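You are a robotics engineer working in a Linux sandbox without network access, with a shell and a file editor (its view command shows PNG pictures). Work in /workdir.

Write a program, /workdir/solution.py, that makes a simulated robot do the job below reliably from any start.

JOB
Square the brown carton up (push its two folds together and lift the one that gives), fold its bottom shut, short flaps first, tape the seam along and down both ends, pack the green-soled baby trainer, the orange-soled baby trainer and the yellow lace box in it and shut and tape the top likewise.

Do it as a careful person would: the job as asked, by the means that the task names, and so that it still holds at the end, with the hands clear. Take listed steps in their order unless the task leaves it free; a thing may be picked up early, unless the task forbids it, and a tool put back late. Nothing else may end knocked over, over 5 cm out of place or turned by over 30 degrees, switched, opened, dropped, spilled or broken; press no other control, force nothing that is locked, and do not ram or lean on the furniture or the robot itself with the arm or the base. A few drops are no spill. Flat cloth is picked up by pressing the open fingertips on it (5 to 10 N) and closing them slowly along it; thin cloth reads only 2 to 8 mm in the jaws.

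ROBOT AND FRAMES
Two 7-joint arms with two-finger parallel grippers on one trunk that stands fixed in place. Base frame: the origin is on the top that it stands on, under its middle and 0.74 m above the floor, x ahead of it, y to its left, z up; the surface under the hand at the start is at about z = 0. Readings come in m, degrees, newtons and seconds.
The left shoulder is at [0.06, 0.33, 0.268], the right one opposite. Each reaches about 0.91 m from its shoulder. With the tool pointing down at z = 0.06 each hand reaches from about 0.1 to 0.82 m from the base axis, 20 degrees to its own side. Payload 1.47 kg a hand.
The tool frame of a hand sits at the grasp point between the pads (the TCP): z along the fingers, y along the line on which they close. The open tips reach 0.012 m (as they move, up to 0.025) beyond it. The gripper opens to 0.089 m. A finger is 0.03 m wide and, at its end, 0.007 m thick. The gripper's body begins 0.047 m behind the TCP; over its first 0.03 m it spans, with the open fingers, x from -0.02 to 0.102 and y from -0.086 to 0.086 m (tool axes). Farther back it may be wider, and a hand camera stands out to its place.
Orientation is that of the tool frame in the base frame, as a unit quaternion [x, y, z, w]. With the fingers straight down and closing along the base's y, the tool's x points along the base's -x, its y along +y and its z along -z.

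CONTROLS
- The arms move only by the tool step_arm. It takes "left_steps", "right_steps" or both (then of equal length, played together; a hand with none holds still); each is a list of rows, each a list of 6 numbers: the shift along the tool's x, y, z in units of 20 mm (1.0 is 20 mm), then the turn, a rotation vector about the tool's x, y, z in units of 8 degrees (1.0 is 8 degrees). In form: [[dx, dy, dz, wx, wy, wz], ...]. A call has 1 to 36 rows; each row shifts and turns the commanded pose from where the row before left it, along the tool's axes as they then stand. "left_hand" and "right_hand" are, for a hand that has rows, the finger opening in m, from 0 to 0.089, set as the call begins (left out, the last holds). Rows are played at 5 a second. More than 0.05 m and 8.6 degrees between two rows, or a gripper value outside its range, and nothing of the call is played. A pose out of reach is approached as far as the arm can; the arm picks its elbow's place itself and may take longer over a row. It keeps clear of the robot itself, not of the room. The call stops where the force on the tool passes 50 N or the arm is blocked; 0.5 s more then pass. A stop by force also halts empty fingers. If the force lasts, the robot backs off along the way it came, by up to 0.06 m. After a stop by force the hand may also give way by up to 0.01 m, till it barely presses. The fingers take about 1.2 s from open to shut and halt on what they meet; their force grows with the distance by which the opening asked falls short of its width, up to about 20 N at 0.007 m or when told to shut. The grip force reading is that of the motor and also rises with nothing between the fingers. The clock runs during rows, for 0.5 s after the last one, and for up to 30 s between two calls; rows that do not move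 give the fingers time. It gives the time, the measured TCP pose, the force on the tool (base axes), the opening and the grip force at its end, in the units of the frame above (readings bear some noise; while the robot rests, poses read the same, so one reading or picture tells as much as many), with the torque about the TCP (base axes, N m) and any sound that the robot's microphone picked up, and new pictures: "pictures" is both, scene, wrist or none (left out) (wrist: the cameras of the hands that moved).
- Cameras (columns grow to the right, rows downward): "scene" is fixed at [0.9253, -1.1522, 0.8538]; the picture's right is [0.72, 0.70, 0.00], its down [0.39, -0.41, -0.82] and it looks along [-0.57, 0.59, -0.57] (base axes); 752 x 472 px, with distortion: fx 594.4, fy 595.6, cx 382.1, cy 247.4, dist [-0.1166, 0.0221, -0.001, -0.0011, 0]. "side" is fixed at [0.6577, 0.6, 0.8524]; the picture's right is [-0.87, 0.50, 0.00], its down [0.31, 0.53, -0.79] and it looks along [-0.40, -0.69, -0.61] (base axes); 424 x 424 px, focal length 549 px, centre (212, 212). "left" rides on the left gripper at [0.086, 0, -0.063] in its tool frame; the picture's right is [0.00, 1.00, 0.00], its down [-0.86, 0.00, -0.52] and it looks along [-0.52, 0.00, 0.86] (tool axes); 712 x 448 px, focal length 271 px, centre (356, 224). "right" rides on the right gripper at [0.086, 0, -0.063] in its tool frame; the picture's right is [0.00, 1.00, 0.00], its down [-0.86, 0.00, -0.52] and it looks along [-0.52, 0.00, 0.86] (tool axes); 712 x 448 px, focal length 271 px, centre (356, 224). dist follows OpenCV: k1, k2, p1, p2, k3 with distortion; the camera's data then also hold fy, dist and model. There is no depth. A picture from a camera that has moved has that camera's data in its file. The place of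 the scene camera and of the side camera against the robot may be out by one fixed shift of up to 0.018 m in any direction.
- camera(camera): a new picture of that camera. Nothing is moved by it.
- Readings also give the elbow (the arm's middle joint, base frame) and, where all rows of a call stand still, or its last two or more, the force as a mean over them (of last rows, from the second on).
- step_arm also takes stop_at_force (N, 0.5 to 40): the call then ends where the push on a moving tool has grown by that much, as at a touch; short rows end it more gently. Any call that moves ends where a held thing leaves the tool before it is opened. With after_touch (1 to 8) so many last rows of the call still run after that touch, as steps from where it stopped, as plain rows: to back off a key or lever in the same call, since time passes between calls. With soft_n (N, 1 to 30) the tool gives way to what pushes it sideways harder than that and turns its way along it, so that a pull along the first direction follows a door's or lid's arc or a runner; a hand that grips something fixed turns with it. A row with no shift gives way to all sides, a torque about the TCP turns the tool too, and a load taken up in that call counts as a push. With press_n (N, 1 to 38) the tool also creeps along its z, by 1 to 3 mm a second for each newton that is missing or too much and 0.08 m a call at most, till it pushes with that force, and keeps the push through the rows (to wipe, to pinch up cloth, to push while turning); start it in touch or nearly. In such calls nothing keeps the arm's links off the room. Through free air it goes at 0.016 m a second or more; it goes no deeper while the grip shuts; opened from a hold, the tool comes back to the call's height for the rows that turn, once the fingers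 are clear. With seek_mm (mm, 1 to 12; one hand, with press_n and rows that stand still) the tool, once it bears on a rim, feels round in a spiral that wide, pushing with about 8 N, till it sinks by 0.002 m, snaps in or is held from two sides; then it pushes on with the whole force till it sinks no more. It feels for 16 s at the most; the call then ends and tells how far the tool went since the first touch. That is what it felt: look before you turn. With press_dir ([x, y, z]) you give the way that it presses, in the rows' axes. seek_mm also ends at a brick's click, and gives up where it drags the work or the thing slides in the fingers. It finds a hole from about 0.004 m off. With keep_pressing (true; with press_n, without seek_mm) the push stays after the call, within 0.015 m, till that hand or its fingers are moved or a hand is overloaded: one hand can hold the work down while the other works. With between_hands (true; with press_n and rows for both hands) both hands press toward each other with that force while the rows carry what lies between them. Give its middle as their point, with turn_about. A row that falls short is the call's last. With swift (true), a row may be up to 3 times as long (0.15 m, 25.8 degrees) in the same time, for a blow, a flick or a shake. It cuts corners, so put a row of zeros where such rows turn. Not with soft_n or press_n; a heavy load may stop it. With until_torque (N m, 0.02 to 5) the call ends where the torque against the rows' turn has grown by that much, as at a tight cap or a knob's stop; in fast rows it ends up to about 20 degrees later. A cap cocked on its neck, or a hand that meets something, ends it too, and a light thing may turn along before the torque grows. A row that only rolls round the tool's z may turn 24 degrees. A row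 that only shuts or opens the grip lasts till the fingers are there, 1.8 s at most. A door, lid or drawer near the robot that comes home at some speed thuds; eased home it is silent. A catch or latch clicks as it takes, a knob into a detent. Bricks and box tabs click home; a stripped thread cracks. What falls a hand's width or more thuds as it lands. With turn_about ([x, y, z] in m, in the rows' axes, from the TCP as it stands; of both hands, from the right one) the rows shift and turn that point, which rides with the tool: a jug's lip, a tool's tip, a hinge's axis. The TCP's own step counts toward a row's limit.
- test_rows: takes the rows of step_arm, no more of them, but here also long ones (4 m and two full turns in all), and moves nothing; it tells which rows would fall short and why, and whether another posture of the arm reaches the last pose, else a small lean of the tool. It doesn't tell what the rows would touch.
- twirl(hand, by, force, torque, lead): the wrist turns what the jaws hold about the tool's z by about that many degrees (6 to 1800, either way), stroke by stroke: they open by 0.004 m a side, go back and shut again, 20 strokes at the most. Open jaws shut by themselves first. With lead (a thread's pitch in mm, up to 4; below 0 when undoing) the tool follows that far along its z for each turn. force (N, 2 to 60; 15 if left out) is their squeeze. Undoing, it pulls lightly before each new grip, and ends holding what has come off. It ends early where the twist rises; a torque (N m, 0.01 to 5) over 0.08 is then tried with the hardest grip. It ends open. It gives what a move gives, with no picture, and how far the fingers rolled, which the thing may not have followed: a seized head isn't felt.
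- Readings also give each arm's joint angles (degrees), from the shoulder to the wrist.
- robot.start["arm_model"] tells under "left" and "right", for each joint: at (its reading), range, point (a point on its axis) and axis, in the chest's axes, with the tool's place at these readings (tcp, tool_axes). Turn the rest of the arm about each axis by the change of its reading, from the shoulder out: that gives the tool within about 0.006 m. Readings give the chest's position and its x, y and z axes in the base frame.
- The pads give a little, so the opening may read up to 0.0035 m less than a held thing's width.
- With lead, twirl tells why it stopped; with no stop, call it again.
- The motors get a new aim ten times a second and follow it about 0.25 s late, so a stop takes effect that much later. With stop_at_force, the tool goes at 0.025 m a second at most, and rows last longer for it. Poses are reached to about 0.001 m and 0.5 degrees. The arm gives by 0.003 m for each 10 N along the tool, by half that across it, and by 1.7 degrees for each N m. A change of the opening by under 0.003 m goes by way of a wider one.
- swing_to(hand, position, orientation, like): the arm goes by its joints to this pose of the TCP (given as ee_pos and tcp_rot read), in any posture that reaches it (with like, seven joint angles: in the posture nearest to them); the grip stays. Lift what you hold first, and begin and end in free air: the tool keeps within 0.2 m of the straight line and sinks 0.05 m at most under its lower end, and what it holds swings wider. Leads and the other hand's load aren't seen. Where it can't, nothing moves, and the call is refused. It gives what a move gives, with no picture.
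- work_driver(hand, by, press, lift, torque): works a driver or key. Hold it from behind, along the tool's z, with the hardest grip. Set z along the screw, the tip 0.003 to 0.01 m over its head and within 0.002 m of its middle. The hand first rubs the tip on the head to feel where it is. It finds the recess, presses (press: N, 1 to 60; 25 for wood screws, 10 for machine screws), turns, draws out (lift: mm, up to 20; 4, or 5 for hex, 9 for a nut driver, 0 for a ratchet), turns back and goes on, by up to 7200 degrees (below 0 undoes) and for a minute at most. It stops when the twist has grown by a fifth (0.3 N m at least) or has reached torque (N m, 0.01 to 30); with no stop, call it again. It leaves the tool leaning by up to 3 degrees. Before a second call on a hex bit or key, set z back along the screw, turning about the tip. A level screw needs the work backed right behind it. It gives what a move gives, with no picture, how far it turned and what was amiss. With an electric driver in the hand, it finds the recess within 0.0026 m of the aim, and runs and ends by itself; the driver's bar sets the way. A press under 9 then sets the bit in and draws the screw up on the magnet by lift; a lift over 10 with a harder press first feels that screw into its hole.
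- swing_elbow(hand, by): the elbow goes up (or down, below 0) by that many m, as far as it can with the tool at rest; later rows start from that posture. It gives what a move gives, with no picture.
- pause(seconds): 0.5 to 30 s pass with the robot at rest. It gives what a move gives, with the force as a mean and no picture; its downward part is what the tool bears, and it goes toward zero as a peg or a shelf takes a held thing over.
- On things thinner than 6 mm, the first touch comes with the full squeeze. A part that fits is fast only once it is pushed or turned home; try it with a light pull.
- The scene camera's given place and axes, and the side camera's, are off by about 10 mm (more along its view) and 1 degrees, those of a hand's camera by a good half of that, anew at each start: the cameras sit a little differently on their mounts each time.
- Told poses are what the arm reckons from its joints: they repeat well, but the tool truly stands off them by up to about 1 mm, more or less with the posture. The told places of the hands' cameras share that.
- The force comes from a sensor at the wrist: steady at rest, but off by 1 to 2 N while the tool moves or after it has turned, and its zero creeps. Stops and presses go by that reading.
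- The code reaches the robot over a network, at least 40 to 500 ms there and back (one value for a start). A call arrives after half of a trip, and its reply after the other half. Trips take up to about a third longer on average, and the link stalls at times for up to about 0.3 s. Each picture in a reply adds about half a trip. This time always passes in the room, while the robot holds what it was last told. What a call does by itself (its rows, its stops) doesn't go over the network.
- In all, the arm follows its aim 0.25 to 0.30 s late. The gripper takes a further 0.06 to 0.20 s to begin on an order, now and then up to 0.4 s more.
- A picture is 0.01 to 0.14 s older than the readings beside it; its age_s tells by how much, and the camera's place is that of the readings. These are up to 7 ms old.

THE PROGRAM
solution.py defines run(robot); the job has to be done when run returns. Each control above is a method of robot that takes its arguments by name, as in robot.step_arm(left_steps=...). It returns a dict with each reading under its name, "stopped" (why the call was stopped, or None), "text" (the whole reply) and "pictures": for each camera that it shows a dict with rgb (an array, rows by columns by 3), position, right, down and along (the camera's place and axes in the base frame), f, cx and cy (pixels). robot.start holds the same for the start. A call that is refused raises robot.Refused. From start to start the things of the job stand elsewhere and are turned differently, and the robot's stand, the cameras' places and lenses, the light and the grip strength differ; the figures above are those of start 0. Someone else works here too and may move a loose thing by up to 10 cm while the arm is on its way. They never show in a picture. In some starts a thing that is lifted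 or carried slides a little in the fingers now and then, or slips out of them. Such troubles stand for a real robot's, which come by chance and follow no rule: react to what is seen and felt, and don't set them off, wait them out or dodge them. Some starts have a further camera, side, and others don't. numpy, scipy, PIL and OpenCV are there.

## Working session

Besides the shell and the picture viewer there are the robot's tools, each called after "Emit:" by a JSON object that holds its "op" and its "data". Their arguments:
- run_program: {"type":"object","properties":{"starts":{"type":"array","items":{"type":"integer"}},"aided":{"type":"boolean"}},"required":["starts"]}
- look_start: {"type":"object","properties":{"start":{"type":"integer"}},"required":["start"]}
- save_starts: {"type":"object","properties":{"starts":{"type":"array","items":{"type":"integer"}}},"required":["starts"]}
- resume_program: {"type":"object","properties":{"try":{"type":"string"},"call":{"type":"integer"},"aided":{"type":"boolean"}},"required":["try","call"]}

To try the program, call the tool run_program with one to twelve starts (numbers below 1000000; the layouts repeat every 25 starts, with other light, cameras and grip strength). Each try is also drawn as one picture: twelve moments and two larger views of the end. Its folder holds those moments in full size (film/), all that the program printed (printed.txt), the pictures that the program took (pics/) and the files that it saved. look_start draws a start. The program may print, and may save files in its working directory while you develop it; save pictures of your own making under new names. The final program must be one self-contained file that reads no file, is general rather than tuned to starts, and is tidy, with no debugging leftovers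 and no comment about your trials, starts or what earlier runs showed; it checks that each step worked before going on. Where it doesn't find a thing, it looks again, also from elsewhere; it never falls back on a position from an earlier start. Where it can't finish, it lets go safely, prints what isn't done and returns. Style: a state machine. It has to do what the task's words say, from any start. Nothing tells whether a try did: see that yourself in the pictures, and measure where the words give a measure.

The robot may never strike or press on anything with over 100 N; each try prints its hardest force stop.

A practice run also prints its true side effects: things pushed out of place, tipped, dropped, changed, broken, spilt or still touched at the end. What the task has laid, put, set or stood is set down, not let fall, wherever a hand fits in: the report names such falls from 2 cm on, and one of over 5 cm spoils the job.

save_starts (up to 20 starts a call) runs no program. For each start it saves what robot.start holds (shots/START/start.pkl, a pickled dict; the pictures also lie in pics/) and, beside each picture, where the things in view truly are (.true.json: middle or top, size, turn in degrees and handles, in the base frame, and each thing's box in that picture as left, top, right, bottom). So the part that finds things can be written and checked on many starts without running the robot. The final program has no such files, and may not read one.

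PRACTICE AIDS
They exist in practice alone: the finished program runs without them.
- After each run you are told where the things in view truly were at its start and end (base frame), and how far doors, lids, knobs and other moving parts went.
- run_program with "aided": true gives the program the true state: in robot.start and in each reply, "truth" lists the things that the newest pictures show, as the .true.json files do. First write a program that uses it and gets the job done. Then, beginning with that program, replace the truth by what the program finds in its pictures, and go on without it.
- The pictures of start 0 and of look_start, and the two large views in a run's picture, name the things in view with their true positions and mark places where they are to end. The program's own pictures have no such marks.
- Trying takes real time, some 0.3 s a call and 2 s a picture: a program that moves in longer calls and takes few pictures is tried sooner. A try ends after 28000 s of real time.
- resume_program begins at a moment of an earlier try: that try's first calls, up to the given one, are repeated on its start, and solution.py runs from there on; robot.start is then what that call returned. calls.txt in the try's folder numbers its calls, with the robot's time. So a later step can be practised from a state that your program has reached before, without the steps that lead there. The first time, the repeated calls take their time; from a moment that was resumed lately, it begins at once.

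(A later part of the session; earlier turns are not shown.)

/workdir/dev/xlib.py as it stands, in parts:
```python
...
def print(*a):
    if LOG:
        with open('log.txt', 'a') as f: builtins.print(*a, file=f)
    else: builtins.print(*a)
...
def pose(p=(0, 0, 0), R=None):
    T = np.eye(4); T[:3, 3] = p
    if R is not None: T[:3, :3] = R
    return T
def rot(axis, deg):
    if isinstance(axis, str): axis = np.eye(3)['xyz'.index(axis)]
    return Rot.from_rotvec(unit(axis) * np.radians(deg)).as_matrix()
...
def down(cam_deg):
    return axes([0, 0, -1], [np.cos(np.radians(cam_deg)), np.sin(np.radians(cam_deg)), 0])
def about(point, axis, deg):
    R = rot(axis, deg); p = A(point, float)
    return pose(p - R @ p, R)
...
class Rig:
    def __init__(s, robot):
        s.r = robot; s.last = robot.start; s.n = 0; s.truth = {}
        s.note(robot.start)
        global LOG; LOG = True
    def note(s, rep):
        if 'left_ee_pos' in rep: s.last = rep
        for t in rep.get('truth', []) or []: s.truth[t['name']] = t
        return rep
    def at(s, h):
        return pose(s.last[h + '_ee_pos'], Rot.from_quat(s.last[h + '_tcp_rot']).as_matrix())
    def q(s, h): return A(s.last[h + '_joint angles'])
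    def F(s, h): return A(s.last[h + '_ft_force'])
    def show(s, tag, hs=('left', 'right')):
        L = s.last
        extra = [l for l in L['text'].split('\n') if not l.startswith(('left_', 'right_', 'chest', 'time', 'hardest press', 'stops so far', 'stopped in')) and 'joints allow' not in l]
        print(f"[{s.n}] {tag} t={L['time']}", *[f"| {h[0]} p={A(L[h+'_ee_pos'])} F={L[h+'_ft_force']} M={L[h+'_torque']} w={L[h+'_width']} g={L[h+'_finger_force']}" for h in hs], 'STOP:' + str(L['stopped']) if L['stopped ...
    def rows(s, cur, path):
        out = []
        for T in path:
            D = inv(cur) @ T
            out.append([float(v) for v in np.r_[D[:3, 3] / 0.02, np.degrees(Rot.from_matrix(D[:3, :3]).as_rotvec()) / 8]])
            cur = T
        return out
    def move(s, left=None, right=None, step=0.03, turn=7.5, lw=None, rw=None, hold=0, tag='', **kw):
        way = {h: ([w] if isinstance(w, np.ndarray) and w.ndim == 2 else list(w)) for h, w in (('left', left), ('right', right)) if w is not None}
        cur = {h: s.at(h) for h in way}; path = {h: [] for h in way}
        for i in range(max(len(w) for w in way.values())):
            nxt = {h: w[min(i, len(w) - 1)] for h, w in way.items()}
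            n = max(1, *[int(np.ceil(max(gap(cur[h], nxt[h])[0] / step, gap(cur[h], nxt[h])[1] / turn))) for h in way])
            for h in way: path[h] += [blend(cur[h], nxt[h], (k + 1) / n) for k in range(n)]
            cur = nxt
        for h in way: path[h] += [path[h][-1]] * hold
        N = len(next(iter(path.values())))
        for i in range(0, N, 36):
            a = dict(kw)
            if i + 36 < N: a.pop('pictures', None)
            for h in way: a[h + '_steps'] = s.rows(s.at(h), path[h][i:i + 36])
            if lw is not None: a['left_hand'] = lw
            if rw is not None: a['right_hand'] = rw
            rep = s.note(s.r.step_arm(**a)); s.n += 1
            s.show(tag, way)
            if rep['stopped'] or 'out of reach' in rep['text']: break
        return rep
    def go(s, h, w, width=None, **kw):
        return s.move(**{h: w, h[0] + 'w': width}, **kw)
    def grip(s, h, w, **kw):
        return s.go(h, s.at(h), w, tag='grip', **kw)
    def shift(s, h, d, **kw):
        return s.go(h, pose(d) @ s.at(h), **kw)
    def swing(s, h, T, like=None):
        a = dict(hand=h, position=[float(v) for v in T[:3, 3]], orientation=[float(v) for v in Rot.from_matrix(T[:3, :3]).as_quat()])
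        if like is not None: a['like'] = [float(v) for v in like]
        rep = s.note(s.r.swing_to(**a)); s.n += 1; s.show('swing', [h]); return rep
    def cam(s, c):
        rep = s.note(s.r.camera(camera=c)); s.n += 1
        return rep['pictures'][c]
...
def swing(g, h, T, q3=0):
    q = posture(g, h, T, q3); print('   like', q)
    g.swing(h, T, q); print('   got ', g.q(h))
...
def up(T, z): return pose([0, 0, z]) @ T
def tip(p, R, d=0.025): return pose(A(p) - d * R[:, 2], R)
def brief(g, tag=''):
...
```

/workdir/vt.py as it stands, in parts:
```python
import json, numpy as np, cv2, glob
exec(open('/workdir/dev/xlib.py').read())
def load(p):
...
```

Emit:
{"op": "resume_program", "data": {"try": "006_start9", "call": 8, "aided": true}}

```text
start 9: the program ran to its end; ended at 87 s after 45 calls; force stops 0; side effects: pk carton right is still touched; pk carton left is still touched; picture: runs/009_start9/film.png
truly, at the start (base frame, m): brown carton middle [0.239, -0.058, 0.002], turned -88.0 degrees; green-soled baby trainer middle [0.224, 0.294, 0.029], turned -66.0 degrees; brown carton inside top [0.199, -0.059, 0.079], turned -88.0 degrees; orange-soled baby trainer middle [0.247, 0.154, 0.029], turned 67.0 degrees; yellow lace box middle [0.06, 0.138, 0.013], turned -124.0 degrees; leaflet middle [0.474, -0.144, 0.133], turned -93.0 degrees; notebook middle [0.501, 0.295, 0.007], turned -10.0 degrees; brown carton back top flap middle [0.327, -0.206, 0.011], turned to 0.0 degrees (shut 90.0, open 0.0); brown carton front top flap middle [0.322, -0.056, 0.002], turned to 0.0 degrees (shut 90.0, open 0.0); brown carton left top flap middle [0.318, -0.021, 0.008], turned to 0.0 degrees (shut 90.0, open 0.0); brown carton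 right top flap middle [0.324, -0.241, 0.004], turned to -0.0 degrees (shut 90.0, open 0.0); brown carton back wall middle [0.243, -0.208, 0.011], turned to 178.0 degrees (shut 90.0, open 0.0); brown carton left wall middle [0.238, -0.023, 0.008], turned to 2.0 degrees (shut 90.0, open 0.0); brown carton right wall middle [0.244, -0.243, 0.004], turned to 2.0 degrees (shut 90.0, open 0.0); brown carton back bottom flap middle [0.159, -0.21, 0.011], turned to 0.0 degrees (shut 90.0, open 0.0); brown carton front bottom flap middle [0.155, -0.061, 0.002], turned to 0.0 degrees (shut 90.0, open 0.0)
truly, at the end (base frame, m): brown carton middle [0.244, -0.006, 0.018], turned -90.0 degrees; green-soled baby trainer middle [0.224, 0.294, 0.029], turned -66.0 degrees; brown carton inside top [0.204, 0.005, 0.094], turned -90.0 degrees; orange-soled baby trainer middle [0.359, 0.269, 0.029], turned 1.0 degrees; yellow lace box middle [0.06, 0.138, 0.013], turned -124.0 degrees; brown carton left wall middle [0.244, 0.029, 0.019], turned to 2.1 degrees (shut 90.0, open 0.0); brown carton right wall middle [0.244, -0.189, 0.049], turned to 2.0 degrees (shut 90.0, open 0.0); brown carton left bottom flap middle [0.164, 0.029, 0.019], turned to 0.0 degrees (shut 90.0, open 0.0); brown carton left top flap middle [0.324, 0.029, 0.019], turned to 0.0 degrees (shut 90.0, open 0.0); brown carton right bottom flap middle [0.164, -0.189, 0.049], turned to -0.0 degrees (shut 90.0, open 0.0); brown carton right top flap middle [0.323, -0.189, 0.049], turned to -0.0 degrees (shut 90.0, open 0.0); brown carton back wall middle [0.244, -0.153, 0.05], turned to 178.0 degrees (shut 90.0, open 0.0); brown carton front bottom flap middle [0.16, -0.006, 0.018], turned to 0.0 degrees (shut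 90.0, open 0.0); brown carton front top flap middle [0.327, -0.006, 0.018], turned to 0.1 degrees (shut 90.0, open 0.0); brown carton back bottom flap middle [0.16, -0.153, 0.05], turned to 0.0 degrees (shut 90.0, open 0.0); brown carton back top flap middle [0.327, -0.153, 0.05], turned to 0.0 degrees (shut 90.0, open 0.0)
truly, parts that move: brown carton back top flap turns from 90 (shut) to 0 (open) degrees: 0 at the start, 0 to 0 on the way, 0 at the end; brown carton front top flap turns from 90 (shut) to 0 (open) degrees: 0 at the start, 0 to 0.1 on the way, 0.1 at the end; brown carton left top flap turns from 90 (shut) to 0 (open) degrees: 0 at the start, 0 to 0 on the way, 0 at the end; brown carton right top flap turns from 90 (shut) to 0 (open) degrees: -0 at the start, -0 to -0 on the way, -0 at the end; brown carton back wall turns from 90 (shut) to 0 (open) degrees: 178 at the start, 178 to 178 on the way, 178 at the end; brown carton left wall turns from 90 (shut) to 0 (open) degrees: 2 at the start, 2 to 2.1 on the way, 2.1 at the end; brown carton right wall turns from 90 (shut) to 0 (open) degrees: 2 at the start, 2 to 2 on the way, 2 at the end; brown carton back bottom flap turns from 90 (shut) to 0 (open) degrees: 0 at the start, 0 to 0 on the way, 0 at the end
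```

```bash
cd /workdir && P=16 ./last 0.5 4 left
```

```text
runs/009_start9
[1]  t=25.5 | l p=[0.243  0.0966 0.1279] F=[-1.0, 1.0, 0.6] M=[-0.14, -0.29, 0.23] w=0.0 g=15.7  
[2] grip t=26.5 | l p=[0.243  0.0965 0.128 ] F=[-0.8, 1.0, 0.4] M=[-0.16, -0.26, 0.22] w=0.0 g=15.7  
[ 28.1 -39.9  17.4 172.7  55.4  39.    1. ]
[3]  t=27.9 | l p=[0.2436 0.0951 0.0388] F=[-0.6, 1.3, 0.4] M=[-0.18, -0.24, 0.2] w=0.0 g=15.5  
[4]  t=30.7 | l p=[0.2422 0.0952 0.024 ] F=[0.2, -0.1, 0.2] M=[0.01, 0.07, -0.03] w=0.0 g=15.7 STOP:stopped in row 10 (left hand): the force on the tool changed by as much as was asked; the commanded pose now lies on the row's lin
[5]  t=31.8 | l p=[0.2431 0.0963 0.0276] F=[0.4, -0.1, -0.1] M=[0.01, 0.06, -0.03] w=0.0 g=15.3  
   like [-23.2547 -60.7101   8.6033 144.3787   7.5305  96.0021  71.7789]
[6] swing t=37.6 | r p=[ 0.2431 -0.3498  0.3222] F=[-1.1, 0.6, -0.3] M=[-0.1, -0.14, 0.01] w=0.0887 g=0.0  
   got  [-23.5 -60.7   8.9 144.3   7.7  96.1  71.8]
[7]  t=41.8 | r p=[ 0.2421 -0.3489  0.022 ] F=[-1.3, 0.2, 0.0] M=[-0.05, -0.18, 0.01] w=0.0598 g=0.1  
[8]  t=43.4 | r p=[ 0.2433 -0.3173  0.0218] F=[-0.9, -0.1, 0.0] M=[-0.05, -0.12, 0.01] w=0.0598 g=0.1  
[11]  | l 243.1,95.9,28.0 F 0.3,-0.2,-0.3 | r 243.3,-317.5,21.6 F -1.0,-0.4,-0.3 | lw=2 [0.243, -0.042, 0.002] y-90.0 t0 
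[12]  | l 243.1,95.9,28.0 F -0.1,0.0,-0.4 | r 243.6,-315.4,22.5 F -1.0,0.0,-0.3 | lw=2 [0.244, -0.04, 0.002] y-90.0 t0 
[13]  | l 243.1,95.9,28.0 F 0.1,0.2,-0.3 | r 242.5,-313.7,21.5 F -1.1,-0.2,-0.5 | lw=2 [0.244, -0.039, 0.002] y-90.0 t0 
[14]  | l 243.1,95.9,28.0 F 0.2,0.2,0.0 | r 243.4,-312.4,22.4 F -0.9,0.1,-0.2 | lw=2 [0.244, -0.037, 0.002] y-90.0 t0 
[15]  | l 243.1,95.9,28.0 F 0.0,0.1,-0.4 | r 242.8,-311.6,21.6 F -0.7,-0.1,-0.3 | lw=2 [0.244, -0.036, 0.002] y-90.0 t0 
[16]  | l 243.1,95.9,28.0 F 0.0,0.2,-0.2 | r 242.4,-309.2,22.7 F -0.8,0.4,-0.4 | lw=2 [0.244, -0.034, 0.002] y-90.0 t0 
[17]  | l 243.1,95.9,28.0 F -0.1,0.1,-0.2 | r 243.0,-308.3,21.5 F -0.7,0.3,-0.1 | lw=2 [0.243, -0.033, 0.002] y-90.0 t0 
[18]  | l 243.1,95.9,28.0 F 0.1,0.2,-0.3 | r 243.5,-305.9,22.6 F -1.0,-0.1,-0.5 | lw=2 [0.244, -0.031, 0.002] y-90.0 t0 
[19]  | l 243.1,95.9,28.0 F 0.0,0.1,-0.5 | r 243.1,-305.2,21.7 F -0.6,0.4,-0.4 | lw=2 [0.244, -0.03, 0.002] y-90.0 t0 
[20]  | l 243.1,95.9,28.0 F 0.1,0.0,-0.3 | r 242.8,-304.0,21.5 F -0.4,0.4,-0.5 | lw=2 [0.244, -0.029, 0.002] y-90.0 t0 
[21]  | l 243.1,95.9,28.0 F 0.0,0.2,-0.2 | r 243.3,-301.6,22.5 F -0.3,0.6,-0.4 | lw=2 [0.243, -0.026, 0.002] y-90.0 t0 
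[22]  | l 243.1,96.1,28.0 F -0.1,0.2,-0.2 | r 242.7,-301.0,21.5 F -0.8,-1.0,0.8 | lw=2 [0.243, -0.026, 0.002] y-90.0 t0 
[23]  | l 243.3,97.3,28.1 F -0.2,2.4,0.9 | r 243.2,-299.6,22.2 F -0.9,-2.6,-1.1 | lw=2 [0.244, -0.024, 0.002] y-90.0 t0 
[24]  | l 243.4,98.2,28.0 F -0.1,4.6,1.8 | r 243.5,-297.9,21.8 F -1.3,-4.8,-1.2 | lw=2 [0.244, -0.023, 0.002] y-90.0 t0 
[25]  | l 243.4,99.0,27.9 F 0.3,6.2,2.2 | r 243.1,-297.0,21.7 F -1.2,-7.0,-0.9 | lw=2 [0.244, -0.022, 0.002] y-90.0 t0 
[26]  | l 243.9,98.8,28.9 F 0.4,6.8,4.7 | r 243.0,-295.6,22.5 F -0.7,-8.6,-1.2 | lw=2 [0.244, -0.021, 0.002] y-90.0 t0 
[27]  | l 243.8,100.3,28.8 F 0.3,9.8,6.1 | r 243.5,-293.4,22.0 F -1.1,-11.5,-0.8 | lw=2 [0.244, -0.019, 0.002] y-90.0 t0 
[28]  | l 243.7,101.0,28.8 F 0.8,11.0,6.7 | r 243.6,-292.8,22.0 F -1.4,-13.4,-0.4 | lw=2 [0.244, -0.018, 0.002] y-90.0 t0 
[29] pic | l 243.7,101.0,28.8 F 0.8,11.0,6.7 | r 243.6,-292.8,22.0 F -1.4,-13.4,-0.4 | lw=2 [0.244, -0.018, 0.002] y-90.0 t0 
[31] 5 | l 243.7,102.2,28.9 F 0.6,13.8,7.9 | r 243.0,-291.4,25.0 F -1.1,-16.4,-0.7 | lw=2 [0.244, -0.017, 0.003] y-90.0 t0 
[33] 8 | l 243.7,102.7,28.8 F 0.7,15.3,8.3 | r 243.1,-290.4,33.1 F -1.0,-17.2,-0.6 | lw=2 [0.244, -0.016, 0.005] y-90.0 t2 
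[35] 11 | l 243.7,103.3,29.0 F 0.2,16.5,11.3 | r 243.0,-289.4,41.1 F -1.4,-19.8,0.2 | lw=2 [0.244, -0.015, 0.007] y-90.0 t3 
[37] 14 | l 243.6,103.8,29.3 F 0.9,18.5,12.1 | r 243.5,-287.6,48.9 F -1.6,-21.6,0.4 | lw=2 [0.244, -0.014, 0.01] y-90.0 t4 
[39] 17 | l 243.6,104.8,29.1 F 1.4,20.6,13.5 | r 243.4,-286.1,55.8 F -0.9,-25.1,1.3 | lw=2 [0.244, -0.013, 0.012] y-90.0 t5 
[41] 20 | l 243.5,105.9,29.1 F 0.8,23.3,15.6 | r 243.2,-284.0,63.9 F -1.1,-28.5,2.3 | lw=2 [0.244, -0.012, 0.014] y-90.0 t7 
[43] 23 | l 243.3,107.8,29.2 F 0.8,27.1,17.6 | r 243.6,-280.9,71.0 F -0.9,-33.9,2.9 | lw=2 [0.244, -0.01, 0.016] y-90.0 t8 
[45] 26 | l 243.3,110.2,29.0 F 0.6,33.1,21.1 | r 242.6,-276.9,78.3 F -0.8,-39.8,4.7 | lw=2 [0.244, -0.007, 0.018] y-90.0 t9 
```

```bash
cd /workdir && grep -o "STOP:.*" runs/009_start9/log.txt | head -1; grep -o "STOP:.*" runs/007_start9/log.txt | tail -1; python3 - <<'E'
s=open('dev/xlib.py').read()
s=s.replace("s.n = 0; s.truth = {}\n","s.n = 0; s.truth = {}; s.cmd = {h: s.at(h) for h in ('left', 'right')}\n")
s=s.replace("cur = {h: s.at(h) for h in way}","cur = {h: s.cmd[h] for h in way}")
s=s.replace("s.rows(s.at(h), path","s.rows(s.cmd[h], path")
s=s.replace("            if rep['stopped'] or 'out of reach' in rep['text']: break","""            bad = rep['stopped'] or 'out of reach' in rep['text']
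            for h in way: s.cmd[h] = s.at(h) if bad or 'press_n' in kw or 'soft_n' in kw else path[h][i:i + 36][-1]
            if bad: break""")
s=s.replace("return s.go(h, s.at(h), w, tag","return s.go(h, s.cmd[h], w, tag").replace("pose(d) @ s.at(h)","pose(d) @ s.cmd[h]")
s=s.replace("s.show('swing', [h]); return rep","s.show('swing', [h]); s.cmd[h] = T; return rep")
open('dev/xlib.py','w').write(s)
E
cat > dev/e4.py <<'E'
def run(robot):
    g = Rig(robot)
    C = pose([0.243, -0.01, 0], rot('z', -90))
    LA = C @ tip([-0.118, 0, 0.0025], rot('y', -10) @ down(90))
    g.go('left', up(LA, 0.1), 0); g.grip('left', 0); print(g.q('left'))
    g.go('left', up(LA, 0.01))
    g.go('left', LA, step=0.003)
    RB = lambda a, d=0: C @ tip([0.11 + 0.15 * np.cos(np.radians(a)) + 0.009 + d, 0, 0.15 * np.sin(np.radians(a)) - 0.002], rot('y', -12) @ down(90))
    g.grip('right', 0)
    swing(g, 'right', up(RB(2, 0.06), 0.3))
    g.go('right', RB(2, 0.06))
    g.go('right', RB(2, 0.004), step=0.01)
    g.show = lambda *a: None
    g.cam('side'); g.cam('left')
    for k in range(12):
        d = - k * 0.003
        g.go('right', RB(2, d), hold=2); brief(g)
        if g.F('right')[1] < -24: break
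    for a in list(range(4, 30, 3)) + list(range(35, 46, 5)):
        g.go('right', RB(a, d), step=0.004, hold=2); brief(g, a)
        if g.F('right')[1] < -38: break
    g.cam('left'); g.cam('right')
E
./mk e4
```

```text
STOP:stopped in row 10 (left hand): the force on the tool changed by as much as was asked; the commanded pose now lies on the row's line, as far along as the tool got 
STOP:stopped in row 4 (right hand): the force on the tool passed its limit at 57 N (the readings are from after the stop); the commanded pose is now the measured one 
```

Emit:
{"op": "resume_program", "data": {"try": "006_start9", "call": 8, "aided": true}}

```text
start 9: the program ran to its end; ended at 68 s after 28 calls; force stops 0; side effects: pk carton is still touched; pk carton left is still touched; pk carton back is still touched; picture: runs/010_start9/film.png
truly, at the start (base frame, m): brown carton middle [0.239, -0.058, 0.002], turned -88.0 degrees; green-soled baby trainer middle [0.224, 0.294, 0.029], turned -66.0 degrees; brown carton inside top [0.199, -0.059, 0.079], turned -88.0 degrees; orange-soled baby trainer middle [0.247, 0.154, 0.029], turned 67.0 degrees; yellow lace box middle [0.06, 0.138, 0.013], turned -124.0 degrees; leaflet middle [0.474, -0.144, 0.133], turned -93.0 degrees; notebook middle [0.501, 0.295, 0.007], turned -10.0 degrees; brown carton back top flap middle [0.327, -0.206, 0.011], turned to 0.0 degrees (shut 90.0, open 0.0); brown carton front top flap middle [0.322, -0.056, 0.002], turned to 0.0 degrees (shut 90.0, open 0.0); brown carton left top flap middle [0.318, -0.021, 0.008], turned to 0.0 degrees (shut 90.0, open 0.0); brown carton right top flap middle [0.324, -0.241, 0.004], turned to -0.0 degrees (shut 90.0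, open 0.0); brown carton back wall middle [0.243, -0.208, 0.011], turned to 178.0 degrees (shut 90.0, open 0.0); brown carton left wall middle [0.238, -0.023, 0.008], turned to 2.0 degrees (shut 90.0, open 0.0); brown carton right wall middle [0.244, -0.243, 0.004], turned to 2.0 degrees (shut 90.0, open 0.0); brown carton back bottom flap middle [0.159, -0.21, 0.011], turned to 0.0 degrees (shut 90.0, open 0.0); brown carton front bottom flap middle [0.155, -0.061, 0.002], turned to 0.0 degrees (shut 90.0, open 0.0)
truly, at the end (base frame, m): brown carton middle [0.24, 0.012, 0.02], turned -89.0 degrees; green-soled baby trainer middle [0.224, 0.294, 0.029], turned -66.0 degrees; brown carton inside top [0.201, 0.025, 0.096], turned -89.0 degrees; orange-soled baby trainer middle [0.359, 0.269, 0.029], turned 1.0 degrees; yellow lace box middle [0.06, 0.138, 0.013], turned -124.0 degrees; brown carton left wall middle [0.24, 0.048, 0.021], turned to 2.1 degrees (shut 90.0, open 0.0); brown carton right wall middle [0.243, -0.17, 0.055], turned to 2.1 degrees (shut 90.0, open 0.0); brown carton left top flap middle [0.32, 0.049, 0.021], turned to 0.0 degrees (shut 90.0, open 0.0); brown carton left bottom flap middle [0.16, 0.047, 0.021], turned to 0.0 degrees (shut 90.0, open 0.0); brown carton right top flap middle [0.323, -0.168, 0.055], turned to -0.0 degrees (shut 90.0, open 0.0); brown carton back wall middle [0.243, -0.134, 0.055], turned to 177.9 degrees (shut 90.0, open 0.0); brown carton front top flap middle [0.324, 0.014, 0.02], turned to 0.0 degrees (shut 90.0, open 0.0); brown carton front bottom flap middle [0.156, 0.011, 0.02], turned to 0.0 degrees (shut 90.0, open 0.0); brown carton back bottom flap middle [0.159, -0.135, 0.055], turned to 0.0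 degrees (shut 90.0, open 0.0); brown carton back top flap middle [0.326, -0.132, 0.055], turned to 0.0 degrees (shut 90.0, open 0.0); leaflet middle [0.474, -0.144, 0.133], turned -93.0 degrees
truly, parts that move: brown carton back top flap turns from 90 (shut) to 0 (open) degrees: 0 at the start, 0 to 0 on the way, 0 at the end; brown carton front top flap turns from 90 (shut) to 0 (open) degrees: 0 at the start, 0 to 0 on the way, 0 at the end; brown carton left top flap turns from 90 (shut) to 0 (open) degrees: 0 at the start, 0 to 0 on the way, 0 at the end; brown carton right top flap turns from 90 (shut) to 0 (open) degrees: -0 at the start, -0 to -0 on the way, -0 at the end; brown carton back wall turns from 90 (shut) to 0 (open) degrees: 178 at the start, 177.9 to 178 on the way, 177.9 at the end; brown carton left wall turns from 90 (shut) to 0 (open) degrees: 2 at the start, 2 to 2.1 on the way, 2.1 at the end; brown carton right wall turns from 90 (shut) to 0 (open) degrees: 2 at the start, 2 to 2.1 on the way, 2.1 at the end; brown carton back bottom flap turns from 90 (shut) to 0 (open) degrees: 0 at the start, 0 to 0 on the way, 0 at the end
```

```bash
cd /workdir && N=26 P=2 ./last 1 2
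```

```text
runs/010_start9
[2] grip t=26.5 | l p=[0.2435 0.1131 0.1279] F=[-0.4, 0.8, 0.5] M=[-0.16, -0.22, 0.15] w=0.0 g=15.7  
[ 19.1 -38.8  29.6 166.   35.3  47.5  20.2]
[3]  t=27.9 | l p=[0.2434 0.1118 0.0376] F=[-0.5, 1.4, 0.5] M=[-0.25, -0.25, 0.17] w=0.0 g=15.5  
[4]  t=29.5 | l p=[0.2429 0.1121 0.0271] F=[-0.5, 1.4, 0.3] M=[-0.25, -0.24, 0.15] w=0.0 g=15.6  
[5] grip t=31.7 | r p=[ 0.329  -0.3     0.3601] F=[-0.9, 0.4, 0.0] M=[-0.06, -0.13, 0.0] w=0.0 g=16.0  
   like [ 15.1014 -58.2517   0.0617 143.409  -11.6382  97.856   13.8421]
[6] swing t=36.3 | r p=[ 0.243  -0.3334  0.3276] F=[-1.3, -0.1, -0.4] M=[-0.01, -0.18, 0.05] w=0.0 g=16.5  
   got  [ 14.  -58.1   0.7 143.4 -11.2  97.7  13.2]
[7]  t=40.1 | r p=[ 0.2422 -0.3333  0.0279] F=[-1.7, -0.2, -0.1] M=[0.01, -0.24, 0.06] w=0.0 g=16.5  
[8]  t=42.1 | r p=[ 0.2436 -0.2782  0.0282] F=[-1.6, 0.3, -0.4] M=[-0.09, -0.21, 0.05] w=0.0 g=16.3  
[11]  | l 242.7,113.7,27.1 F 0.0,4.5,0.7 | r 242.8,-275.3,27.8 F -1.2,-4.4,0.8 | lw=2 [0.242, -0.006, 0.002] y-89.0 t0 
[12]  | l 242.7,115.0,26.9 F -0.3,7.4,1.3 | r 242.9,-273.5,27.9 F -2.3,-6.5,1.3 | lw=2 [0.242, -0.004, 0.002] y-89.0 t0 
[13]  | l 241.5,116.4,26.6 F -0.3,10.8,1.7 | r 242.9,-271.8,28.0 F -1.8,-11.1,3.1 | lw=2 [0.242, -0.002, 0.002] y-89.0 t0 
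[14]  | l 241.5,117.6,26.4 F 0.1,13.3,2.9 | r 242.9,-270.0,27.8 F -2.2,-14.5,3.8 | lw=2 [0.241, -0.001, 0.002] y-89.0 t0 
[15]  | l 241.0,119.3,26.5 F -0.3,16.3,5.0 | r 242.6,-268.1,28.0 F -2.6,-18.4,5.5 | lw=2 [0.241, 0.001, 0.002] y-89.0 t0 
[16]  | l 241.2,120.4,26.8 F -0.1,18.9,6.4 | r 242.4,-266.6,28.2 F -2.6,-22.4,6.1 | lw=2 [0.241, 0.003, 0.002] y-89.0 t0 
[17]  | l 241.3,121.5,27.0 F 0.1,21.2,8.0 | r 241.9,-264.6,28.1 F -2.1,-24.9,6.9 | lw=2 [0.241, 0.004, 0.002] y-89.0 t0 
[18] 4 | l 241.2,122.0,26.9 F 0.5,22.3,8.0 | r 241.2,-264.2,31.0 F -1.8,-21.6,-0.1 | lw=2 [0.241, 0.005, 0.003] y-89.0 t0 
[19] 7 | l 241.2,122.4,26.8 F 0.3,23.1,8.4 | r 241.4,-263.3,38.7 F -1.7,-24.0,0.2 | lw=2 [0.241, 0.005, 0.005] y-89.0 t2 
[20] 10 | l 241.1,122.8,26.8 F 0.5,23.9,8.8 | r 240.9,-262.5,46.7 F -1.5,-24.3,0.6 | lw=2 [0.241, 0.006, 0.007] y-89.0 t3 
[21] 13 | l 241.0,123.5,26.5 F 0.4,25.3,9.6 | r 241.3,-261.1,54.0 F -1.6,-27.2,1.6 | lw=2 [0.241, 0.007, 0.009] y-89.0 t4 
[22] 16 | l 241.1,124.0,26.6 F 0.5,26.5,10.0 | r 241.3,-259.7,61.6 F -1.4,-28.6,2.5 | lw=2 [0.241, 0.007, 0.012] y-89.0 t5 
[23] 19 | l 241.0,124.5,26.5 F 0.3,27.7,10.8 | r 241.3,-258.4,68.9 F -1.6,-30.9,3.0 | lw=2 [0.24, 0.008, 0.014] y-89.0 t6 
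[24] 22 | l 240.6,125.2,26.5 F 0.2,29.6,11.3 | r 240.7,-256.1,76.8 F -1.7,-33.1,3.9 | lw=2 [0.24, 0.009, 0.016] y-89.0 t8 
[25] 25 | l 240.7,126.1,26.5 F 0.6,31.3,11.8 | r 240.9,-253.8,84.0 F -1.8,-36.6,5.5 | lw=2 [0.24, 0.01, 0.018] y-89.0 t9 
[26] 28 | l 240.5,127.1,26.4 F 0.5,33.6,13.4 | r 241.0,-251.4,91.3 F -1.9,-41.9,7.4 | lw=2 [0.24, 0.012, 0.02] y-89.0 t10 
```

```bash
cd /workdir && cat > dev/e4.py <<'E'
def run(robot):
    g = Rig(robot)
    C = pose([0.243, -0.01, 0], rot('z', -90))
    LA = C @ tip([-0.125, 0, 0.0005], down(180), 0.024)
    g.go('left', pose([0.24, 0.1, 0.2], down(0)), 0.03)
    g.go('left', up(LA, 0.2)); print(g.q('left'))
    g.go('left', up(LA, 0.01))
    g.go('left', LA, step=0.003)
    RB = lambda a, d=0: C @ tip([0.11 + 0.15 * np.cos(np.radians(a)) + 0.015 + d, 0, 0.15 * np.sin(np.radians(a)) - 0.004], down(0), 0.024)
    g.grip('right', 0.03)
    swing(g, 'right', up(RB(2, 0.06), 0.3))
    g.go('right', RB(2, 0.06))
    g.go('right', RB(2, 0.004), step=0.01)
    g.show = lambda *a: None
    g.cam('side'); g.cam('left')
    ang = lambda: [t['now'] for t in g.last['truth'] if t['name'] == 'brown carton left wall'][0]
    for k in range(14):
        d = - k * 0.003
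        g.go('right', RB(2, d), hold=2); brief(g, ang())
        if g.F('right')[1] < -38 or ang() > 8: break
    for a in [2.5, 3, 3.5, 4, 5, 6, 8, 10, 13, 16, 20, 25, 30]:
        g.go('right', RB(a, d), step=0.004, hold=4); brief(g, (a, ang()))
        if g.F('right')[1] < -45: break
    g.cam('left'); g.cam('right')
E
./mk e4
```

```text
(no output)
```

Emit:
{"op": "resume_program", "data": {"try": "006_start9", "call": 8, "aided": true}}

```text
start 9: the program ran to its end; ended at 90 s after 36 calls; force stops 1, the hardest at 51 N; side effects: pk carton right is still touched; pk carton left is still touched; picture: runs/011_start9/film.png
truly, at the start (base frame, m): brown carton middle [0.239, -0.058, 0.002], turned -88.0 degrees; green-soled baby trainer middle [0.224, 0.294, 0.029], turned -66.0 degrees; brown carton inside top [0.199, -0.059, 0.079], turned -88.0 degrees; orange-soled baby trainer middle [0.247, 0.154, 0.029], turned 67.0 degrees; yellow lace box middle [0.06, 0.138, 0.013], turned -124.0 degrees; leaflet middle [0.474, -0.144, 0.133], turned -93.0 degrees; notebook middle [0.501, 0.295, 0.007], turned -10.0 degrees; brown carton back top flap middle [0.327, -0.206, 0.011], turned to 0.0 degrees (shut 90.0, open 0.0); brown carton front top flap middle [0.322, -0.056, 0.002], turned to 0.0 degrees (shut 90.0, open 0.0); brown carton left top flap middle [0.318, -0.021, 0.008], turned to 0.0 degrees (shut 90.0, open 0.0); brown carton right top flap middle [0.324, -0.241, 0.004], turned to -0.0 degrees (shut 90.0, open 0.0); brown carton back wall middle [0.243, -0.208, 0.011], turned to 178.0 degrees (shut 90.0, open 0.0); brown carton left wall middle [0.238, -0.023, 0.008], turned to 2.0 degrees (shut 90.0, open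 0.0); brown carton right wall middle [0.244, -0.243, 0.004], turned to 2.0 degrees (shut 90.0, open 0.0); brown carton back bottom flap middle [0.159, -0.21, 0.011], turned to 0.0 degrees (shut 90.0, open 0.0); brown carton front bottom flap middle [0.155, -0.061, 0.002], turned to 0.0 degrees (shut 90.0, open 0.0)
truly, at the end (base frame, m): brown carton middle [0.247, 0.006, 0.003], turned -89.0 degrees; green-soled baby trainer middle [0.224, 0.294, 0.029], turned -66.0 degrees; brown carton inside top [0.207, 0.007, 0.08], turned -89.0 degrees; orange-soled baby trainer middle [0.359, 0.269, 0.029], turned 1.0 degrees; yellow lace box middle [0.06, 0.138, 0.013], turned -124.0 degrees; brown carton left wall middle [0.246, 0.052, 0.043], turned to 29.2 degrees (shut 90.0, open 0.0); brown carton right wall middle [0.249, -0.17, 0.042], turned to 29.2 degrees (shut 90.0, open 0.0); brown carton left bottom flap middle [0.166, 0.051, 0.043], turned to 0.0 degrees (shut 90.0, open 0.0); brown carton left top flap middle [0.326, 0.053, 0.043], turned to 0.0 degrees (shut 90.0, open 0.0); brown carton right bottom flap middle [0.169, -0.171, 0.041], turned to -0.0 degrees (shut 90.0, open 0.0); brown carton back wall middle [0.249, -0.124, 0.081], turned to 150.8 degrees (shut 90.0, open 0.0); brown carton right top flap middle [0.329, -0.168, 0.041], turned to -0.0 degrees (shut 90.0, open 0.0); brown carton back bottom flap middle [0.165, -0.125, 0.081], turned to 0.0 degrees (shut 90.0, open 0.0); brown carton front bottom flap middle [0.163, 0.005, 0.003], turned to 0.1 degrees (shut 90.0, open 0.0); brown carton front top flap middle [0.331, 0.008, 0.003], turned to 0.1 degrees (shut 90.0, open 0.0); brown carton back top flap middle [0.332, -0.123, 0.081], turned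 to 0.0 degrees (shut 90.0, open 0.0)
truly, parts that move: brown carton back top flap turns from 90 (shut) to 0 (open) degrees: 0 at the start, 0 to 0 on the way, 0 at the end; brown carton front top flap turns from 90 (shut) to 0 (open) degrees: 0 at the start, 0 to 0.1 on the way, 0.1 at the end; brown carton left top flap turns from 90 (shut) to 0 (open) degrees: 0 at the start, 0 to 0 on the way, 0 at the end; brown carton right top flap turns from 90 (shut) to 0 (open) degrees: -0 at the start, -0 to -0 on the way, -0 at the end; brown carton back wall turns from 90 (shut) to 0 (open) degrees: 178 at the start, 150.8 to 178 on the way, 150.8 at the end; brown carton left wall turns from 90 (shut) to 0 (open) degrees: 2 at the start, 2 to 29.2 on the way, 29.2 at the end; brown carton right wall turns from 90 (shut) to 0 (open) degrees: 2 at the start, 2 to 29.2 on the way, 29.2 at the end; brown carton back bottom flap turns from 90 (shut) to 0 (open) degrees: 0 at the start, 0 to 0 on the way, 0 at the end
```

```bash
cd /workdir && N=26 P=2 ./last 1 2
```

```text
runs/011_start9
[7]  t=44.6 | r p=[ 0.2427 -0.3445  0.025 ] F=[-2.1, 0.3, 1.7] M=[-0.01, -0.18, 0.03] w=0.0296 g=0.1  
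[8]  t=46.6 | r p=[ 0.2427 -0.289   0.0254] F=[-1.1, -0.5, 0.0] M=[0.01, -0.14, 0.01] w=0.0296 g=0.1  
[11] 2.0 | l 243.2,115.0,25.3 F -0.4,1.4,1.0 | r 243.0,-285.3,25.2 F -1.4,0.0,-0.5 | lw=2 [0.245, -0.01, 0.002] y-90.0 t0 
[12] 2.0 | l 243.0,116.1,25.3 F -0.4,3.7,2.5 | r 243.8,-283.2,25.3 F -1.0,-3.3,-0.3 | lw=2 [0.245, -0.009, 0.002] y-90.0 t0 
[13] 2.0 | l 243.1,117.3,25.3 F -0.3,6.3,3.7 | r 243.3,-281.9,25.2 F -1.3,-7.4,-0.2 | lw=2 [0.245, -0.007, 0.002] y-90.0 t0 
[14] 2.0 | l 243.1,118.6,25.3 F -0.6,9.1,5.4 | r 244.3,-280.3,25.3 F -1.4,-10.3,0.2 | lw=2 [0.245, -0.006, 0.002] y-90.0 t0 
[15] 2.0 | l 243.1,120.1,25.3 F -0.3,12.6,7.0 | r 245.2,-278.7,25.5 F -1.2,-14.6,1.0 | lw=2 [0.245, -0.004, 0.002] y-90.0 t0 
[16] 2.0 | l 243.2,121.9,25.4 F 0.1,16.2,9.0 | r 244.9,-276.9,25.6 F -1.1,-19.3,1.4 | lw=2 [0.245, -0.003, 0.002] y-90.0 t0 
[17] 2.0 | l 242.9,123.4,25.5 F 0.3,18.9,10.8 | r 245.2,-275.0,25.5 F -1.3,-23.2,1.7 | lw=2 [0.245, -0.001, 0.002] y-90.0 t0 
[18] 2.0 | l 243.2,124.3,25.4 F 0.1,21.6,12.0 | r 245.7,-273.9,25.7 F -1.6,-27.2,2.6 | lw=2 [0.246, 0.0, 0.002] y-90.0 t0 
[19] 2.0 | l 243.1,126.0,25.4 F 0.2,25.6,13.6 | r 245.6,-272.0,25.6 F -1.2,-31.9,3.0 | lw=2 [0.246, 0.002, 0.002] y-90.0 t0 
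[20] 2.0 | l 243.0,127.5,25.6 F 0.2,28.5,15.1 | r 246.1,-270.4,25.8 F -2.2,-36.4,3.7 | lw=2 [0.246, 0.003, 0.002] y-90.0 t0 
[21] 2.0 | l 242.8,129.1,25.5 F 0.5,31.9,16.8 | r 246.2,-268.7,25.8 F -3.5,-42.6,8.6 | lw=2 [0.246, 0.005, 0.002] y-90.0 t0 
[22] (2.5, 2.0) | l 242.8,129.3,25.5 F 0.5,31.9,16.9 | r 246.3,-268.5,25.9 F -1.5,-39.1,0.8 | lw=2 [0.246, 0.005, 0.002] y-90.0 t0 
[23] (3, 2.3) | l 242.8,129.4,25.5 F 0.5,32.2,16.7 | r 246.4,-268.6,26.7 F -1.3,-39.0,0.0 | lw=2 [0.246, 0.005, 0.002] y-90.0 t0 
[24] (3.5, 2.7) | l 242.8,129.4,25.5 F 0.3,32.3,16.9 | r 246.1,-268.2,27.3 F -1.4,-39.0,0.5 | lw=3 [0.246, 0.005, 0.002] y-90.0 t0 
[25] (4, 3.3) | l 242.8,129.5,25.5 F 0.6,32.5,16.9 | r 246.4,-268.0,29.0 F -1.8,-39.6,0.6 | lw=3 [0.246, 0.006, 0.002] y-90.0 t0 
[26] (5, 4.3) | l 242.8,129.6,25.5 F 0.6,32.5,16.9 | r 246.6,-268.0,31.8 F -1.3,-39.4,1.4 | lw=4 [0.246, 0.006, 0.002] y-90.0 t0 
[27] (6, 5.6) | l 242.8,129.6,25.5 F 0.5,32.8,16.9 | r 246.5,-267.7,35.1 F -1.6,-39.9,1.8 | lw=6 [0.246, 0.006, 0.002] y-90.0 t0 
[28] (8, 7.5) | l 242.9,129.7,25.6 F 0.5,33.2,17.1 | r 246.5,-266.7,40.4 F -1.7,-42.2,3.5 | lw=8 [0.246, 0.006, 0.002] y-90.0 t0 
[29] (10, 10.0) | l 243.1,129.8,25.6 F -0.9,35.6,21.4 | r 246.3,-265.8,46.6 F -2.1,-40.6,4.6 | lw=10 [0.246, 0.006, 0.002] y-90.0 t0 
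[30] (13, 13.2) | l 243.1,129.9,25.5 F -0.8,36.7,21.2 | r 246.3,-264.4,54.8 F -1.9,-42.2,6.1 | lw=13 [0.246, 0.006, 0.002] y-90.0 t0 
[31] (16, 16.6) | l 243.1,129.9,25.5 F -0.8,36.6,21.4 | r 246.1,-262.3,63.2 F -1.8,-43.0,8.4 | lw=17 [0.246, 0.006, 0.002] y-90.0 t0 
[32] (20, 21.3) | l 243.2,129.9,25.5 F -0.7,37.0,21.2 | r 246.2,-258.6,75.0 F -2.6,-44.2,12.4 | lw=21 [0.246, 0.006, 0.002] y-90.0 t0 
[33] (25, 27.1) | l 243.2,130.1,25.4 F -0.4,37.3,21.7 | r 246.2,-253.1,88.7 F -2.7,-44.6,17.9 | lw=27 [0.246, 0.006, 0.002] y-90.0 t0 
[34] (30, 29.2) | l 243.4,131.4,25.7 F 0.6,4.0,1.5 | r 246.7,-249.7,97.0 F -0.3,-3.3,-0.3 | lw=29 [0.247, 0.006, 0.003] y-90.0 t1 STOP
```

```bash
cd /workdir && tail -3 runs/011_start9/calls.txt; cat >> dev/xlib.py <<'E'
def true(g, name): return [t for t in g.last['truth'] if t['name'] == name][0]
E
cat > dev/e5.py <<'E'
def run(robot):
    g = Rig(robot)
    sh = g.show; g.show = lambda *a: sh(*a) if g.last['stopped'] or 'reach' in g.last['text'] else None
    C = pose([0.246, -0.07, 0], rot('z', -90))
    LA = lambda t: C @ about([-0.138, 0, 0.002], 'y', -t) @ tip([-0.125, 0, 0.001], down(180), 0.024)
    RB = lambda a, d=0, t=0: C @ about([0.11 + 0.15 * np.cos(np.radians(a)), 0, 0.15 * np.sin(np.radians(a)) - 0.012], 'y', t) @ tip([0.11 + 0.15 * np.cos(np.radians(a)) + 0.015 + d, 0, 0.15 * np.sin(np.radians(a)) - 0.012], down(0), 0.024)
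    g.cam('side'); g.cam('left')
    g.shift('right', [0, -0.03, 0], step=0.003); brief(g, 'released')
    g.go('right', RB(20, 0.03)); brief(g, 'later')
    g.go('left', LA(0), step=0.005); brief(g, 'pushed')
    g.go('right', RB(20, 0.003), step=0.005)
    a0 = 20
    for top in (45, 60, 90, 105, 120):
        if top == 90:
            L = C @ tip([-0.118, 0, 0.005], rot('y', -42) @ down(90))
            g.go('left', [pose([0, 0.05, 0]) @ LA(0), pose([0, 0.08, 0.2]) @ LA(0), pose([0, 0.03, 0.17]) @ L], 0)
            g.go('left', [pose([0, 0.01, 0.01]) @ L, L]); print(g.q('left'))
        for a in range(a0, top + 1, 5):
            g.go('right', RB(a, 0.003, max(0, a - 85)), step=0.004, hold=3)
            if a % 15 == 0: brief(g, a)
        g.cam('side'); g.cam('left')
        a0 = top - 45 if top > 60 else top - 25
        g.go('right', [RB(a, 0.012, max(0, a - 85)) for a in range(top, a0 - 1, -5)], step=0.006); brief(g, 'released')
        g.note(robot.pause(seconds=5)); brief(g, 'later')
    g.cam('side')
E
./mk e5
```

```text
42 88.8 s step_arm
43 89.1 s camera
44 89.5 s camera
```

Emit:
{"op": "resume_program", "data": {"try": "011_start9", "call": 42, "aided": true}}

```text
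start 9: the program ran to its end; ended at 283 s after 82 calls; force stops 1, the hardest at 51 N; side effects: none; picture: runs/012_start9/film.png
truly, at the start (base frame, m): brown carton middle [0.239, -0.058, 0.002], turned -88.0 degrees; green-soled baby trainer middle [0.224, 0.294, 0.029], turned -66.0 degrees; brown carton inside top [0.199, -0.059, 0.079], turned -88.0 degrees; orange-soled baby trainer middle [0.247, 0.154, 0.029], turned 67.0 degrees; yellow lace box middle [0.06, 0.138, 0.013], turned -124.0 degrees; leaflet middle [0.474, -0.144, 0.133], turned -93.0 degrees; notebook middle [0.501, 0.295, 0.007], turned -10.0 degrees; brown carton back top flap middle [0.327, -0.206, 0.011], turned to 0.0 degrees (shut 90.0, open 0.0); brown carton front top flap middle [0.322, -0.056, 0.002], turned to 0.0 degrees (shut 90.0, open 0.0); brown carton left top flap middle [0.318, -0.021, 0.008], turned to 0.0 degrees (shut 90.0, open 0.0); brown carton right top flap middle [0.324, -0.241, 0.004], turned to -0.0 degrees (shut 90.0, open 0.0); brown carton back wall middle [0.243, -0.208, 0.011], turned to 178.0 degrees (shut 90.0, open 0.0); brown carton left wall middle [0.238, -0.023, 0.008], turned to 2.0 degrees (shut 90.0, open 0.0); brown carton right wall middle [0.244, -0.243, 0.004], turned to 2.0 degrees (shut 90.0, open 0.0); brown carton back bottom flap middle [0.159, -0.21, 0.011], turned to 0.0 degrees (shut 90.0, open 0.0); brown carton front bottom flap middle [0.155, -0.061, 0.002], turned to 0.0 degrees (shut 90.0, open 0.0)
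truly, at the end (base frame, m): brown carton middle [0.246, -0.072, 0.002], turned -90.0 degrees; green-soled baby trainer middle [0.224, 0.294, 0.029], turned -66.0 degrees; brown carton inside top [0.207, -0.072, 0.079], turned -90.0 degrees; orange-soled baby trainer middle [0.359, 0.269, 0.029], turned 1.0 degrees; brown carton left wall middle [0.246, -0.036, 0.014], turned to 6.7 degrees (shut 90.0, open 0.0); brown carton left bottom flap middle [0.166, -0.036, 0.014], turned to 0.0 degrees (shut 90.0, open 0.0); brown carton left top flap middle [0.326, -0.036, 0.014], turned to 0.0 degrees (shut 90.0, open 0.0); brown carton back wall middle [0.247, -0.22, 0.023], turned to 173.3 degrees (shut 90.0, open 0.0); brown carton right wall middle [0.247, -0.256, 0.011], turned to 6.7 degrees (shut 90.0, open 0.0); brown carton back bottom flap middle [0.163, -0.221, 0.023], turned to 0.0 degrees (shut 90.0, open 0.0); brown carton back top flap middle [0.33, -0.22, 0.023], turned to 0.0 degrees (shut 90.0, open 0.0); brown carton front top flap middle [0.33, -0.071, 0.002], turned to 0.1 degrees (shut 90.0, open 0.0); brown carton right bottom flap middle [0.167, -0.256, 0.011], turned to -0.0 degrees (shut 90.0, open 0.0); brown carton right top flap middle [0.327, -0.256, 0.011], turned to -0.0 degrees (shut 90.0, open 0.0); leaflet middle [0.474, -0.144, 0.133], turned -93.0 degrees; red tape gun middle [0.241, -0.545, 0.029], turned 13.0 degrees
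truly, parts that move: brown carton back top flap turns from 90 (shut) to 0 (open) degrees: 0 at the start, 0 to 0 on the way, 0 at the end; brown carton front top flap turns from 90 (shut) to 0 (open) degrees: 0 at the start, 0 to 0.1 on the way, 0.1 at the end; brown carton left top flap turns from 90 (shut) to 0 (open) degrees: 0 at the start, 0 to 0 on the way, 0 at the end; brown carton right top flap turns from 90 (shut) to 0 (open) degrees: -0 at the start, -0 to -0 on the way, -0 at the end; brown carton back wall turns from 90 (shut) to 0 (open) degrees: 178 at the start, 150.8 to 178 on the way, 173.3 at the end; brown carton left wall turns from 90 (shut) to 0 (open) degrees: 2 at the start, 2 to 29.2 on the way, 6.7 at the end; brown carton right wall turns from 90 (shut) to 0 (open) degrees: 2 at the start, 2 to 29.2 on the way, 6.7 at the end; brown carton back bottom flap turns from 90 (shut) to 0 (open) degrees: 0 at the start, 0 to 0 on the way, 0 at the end
```

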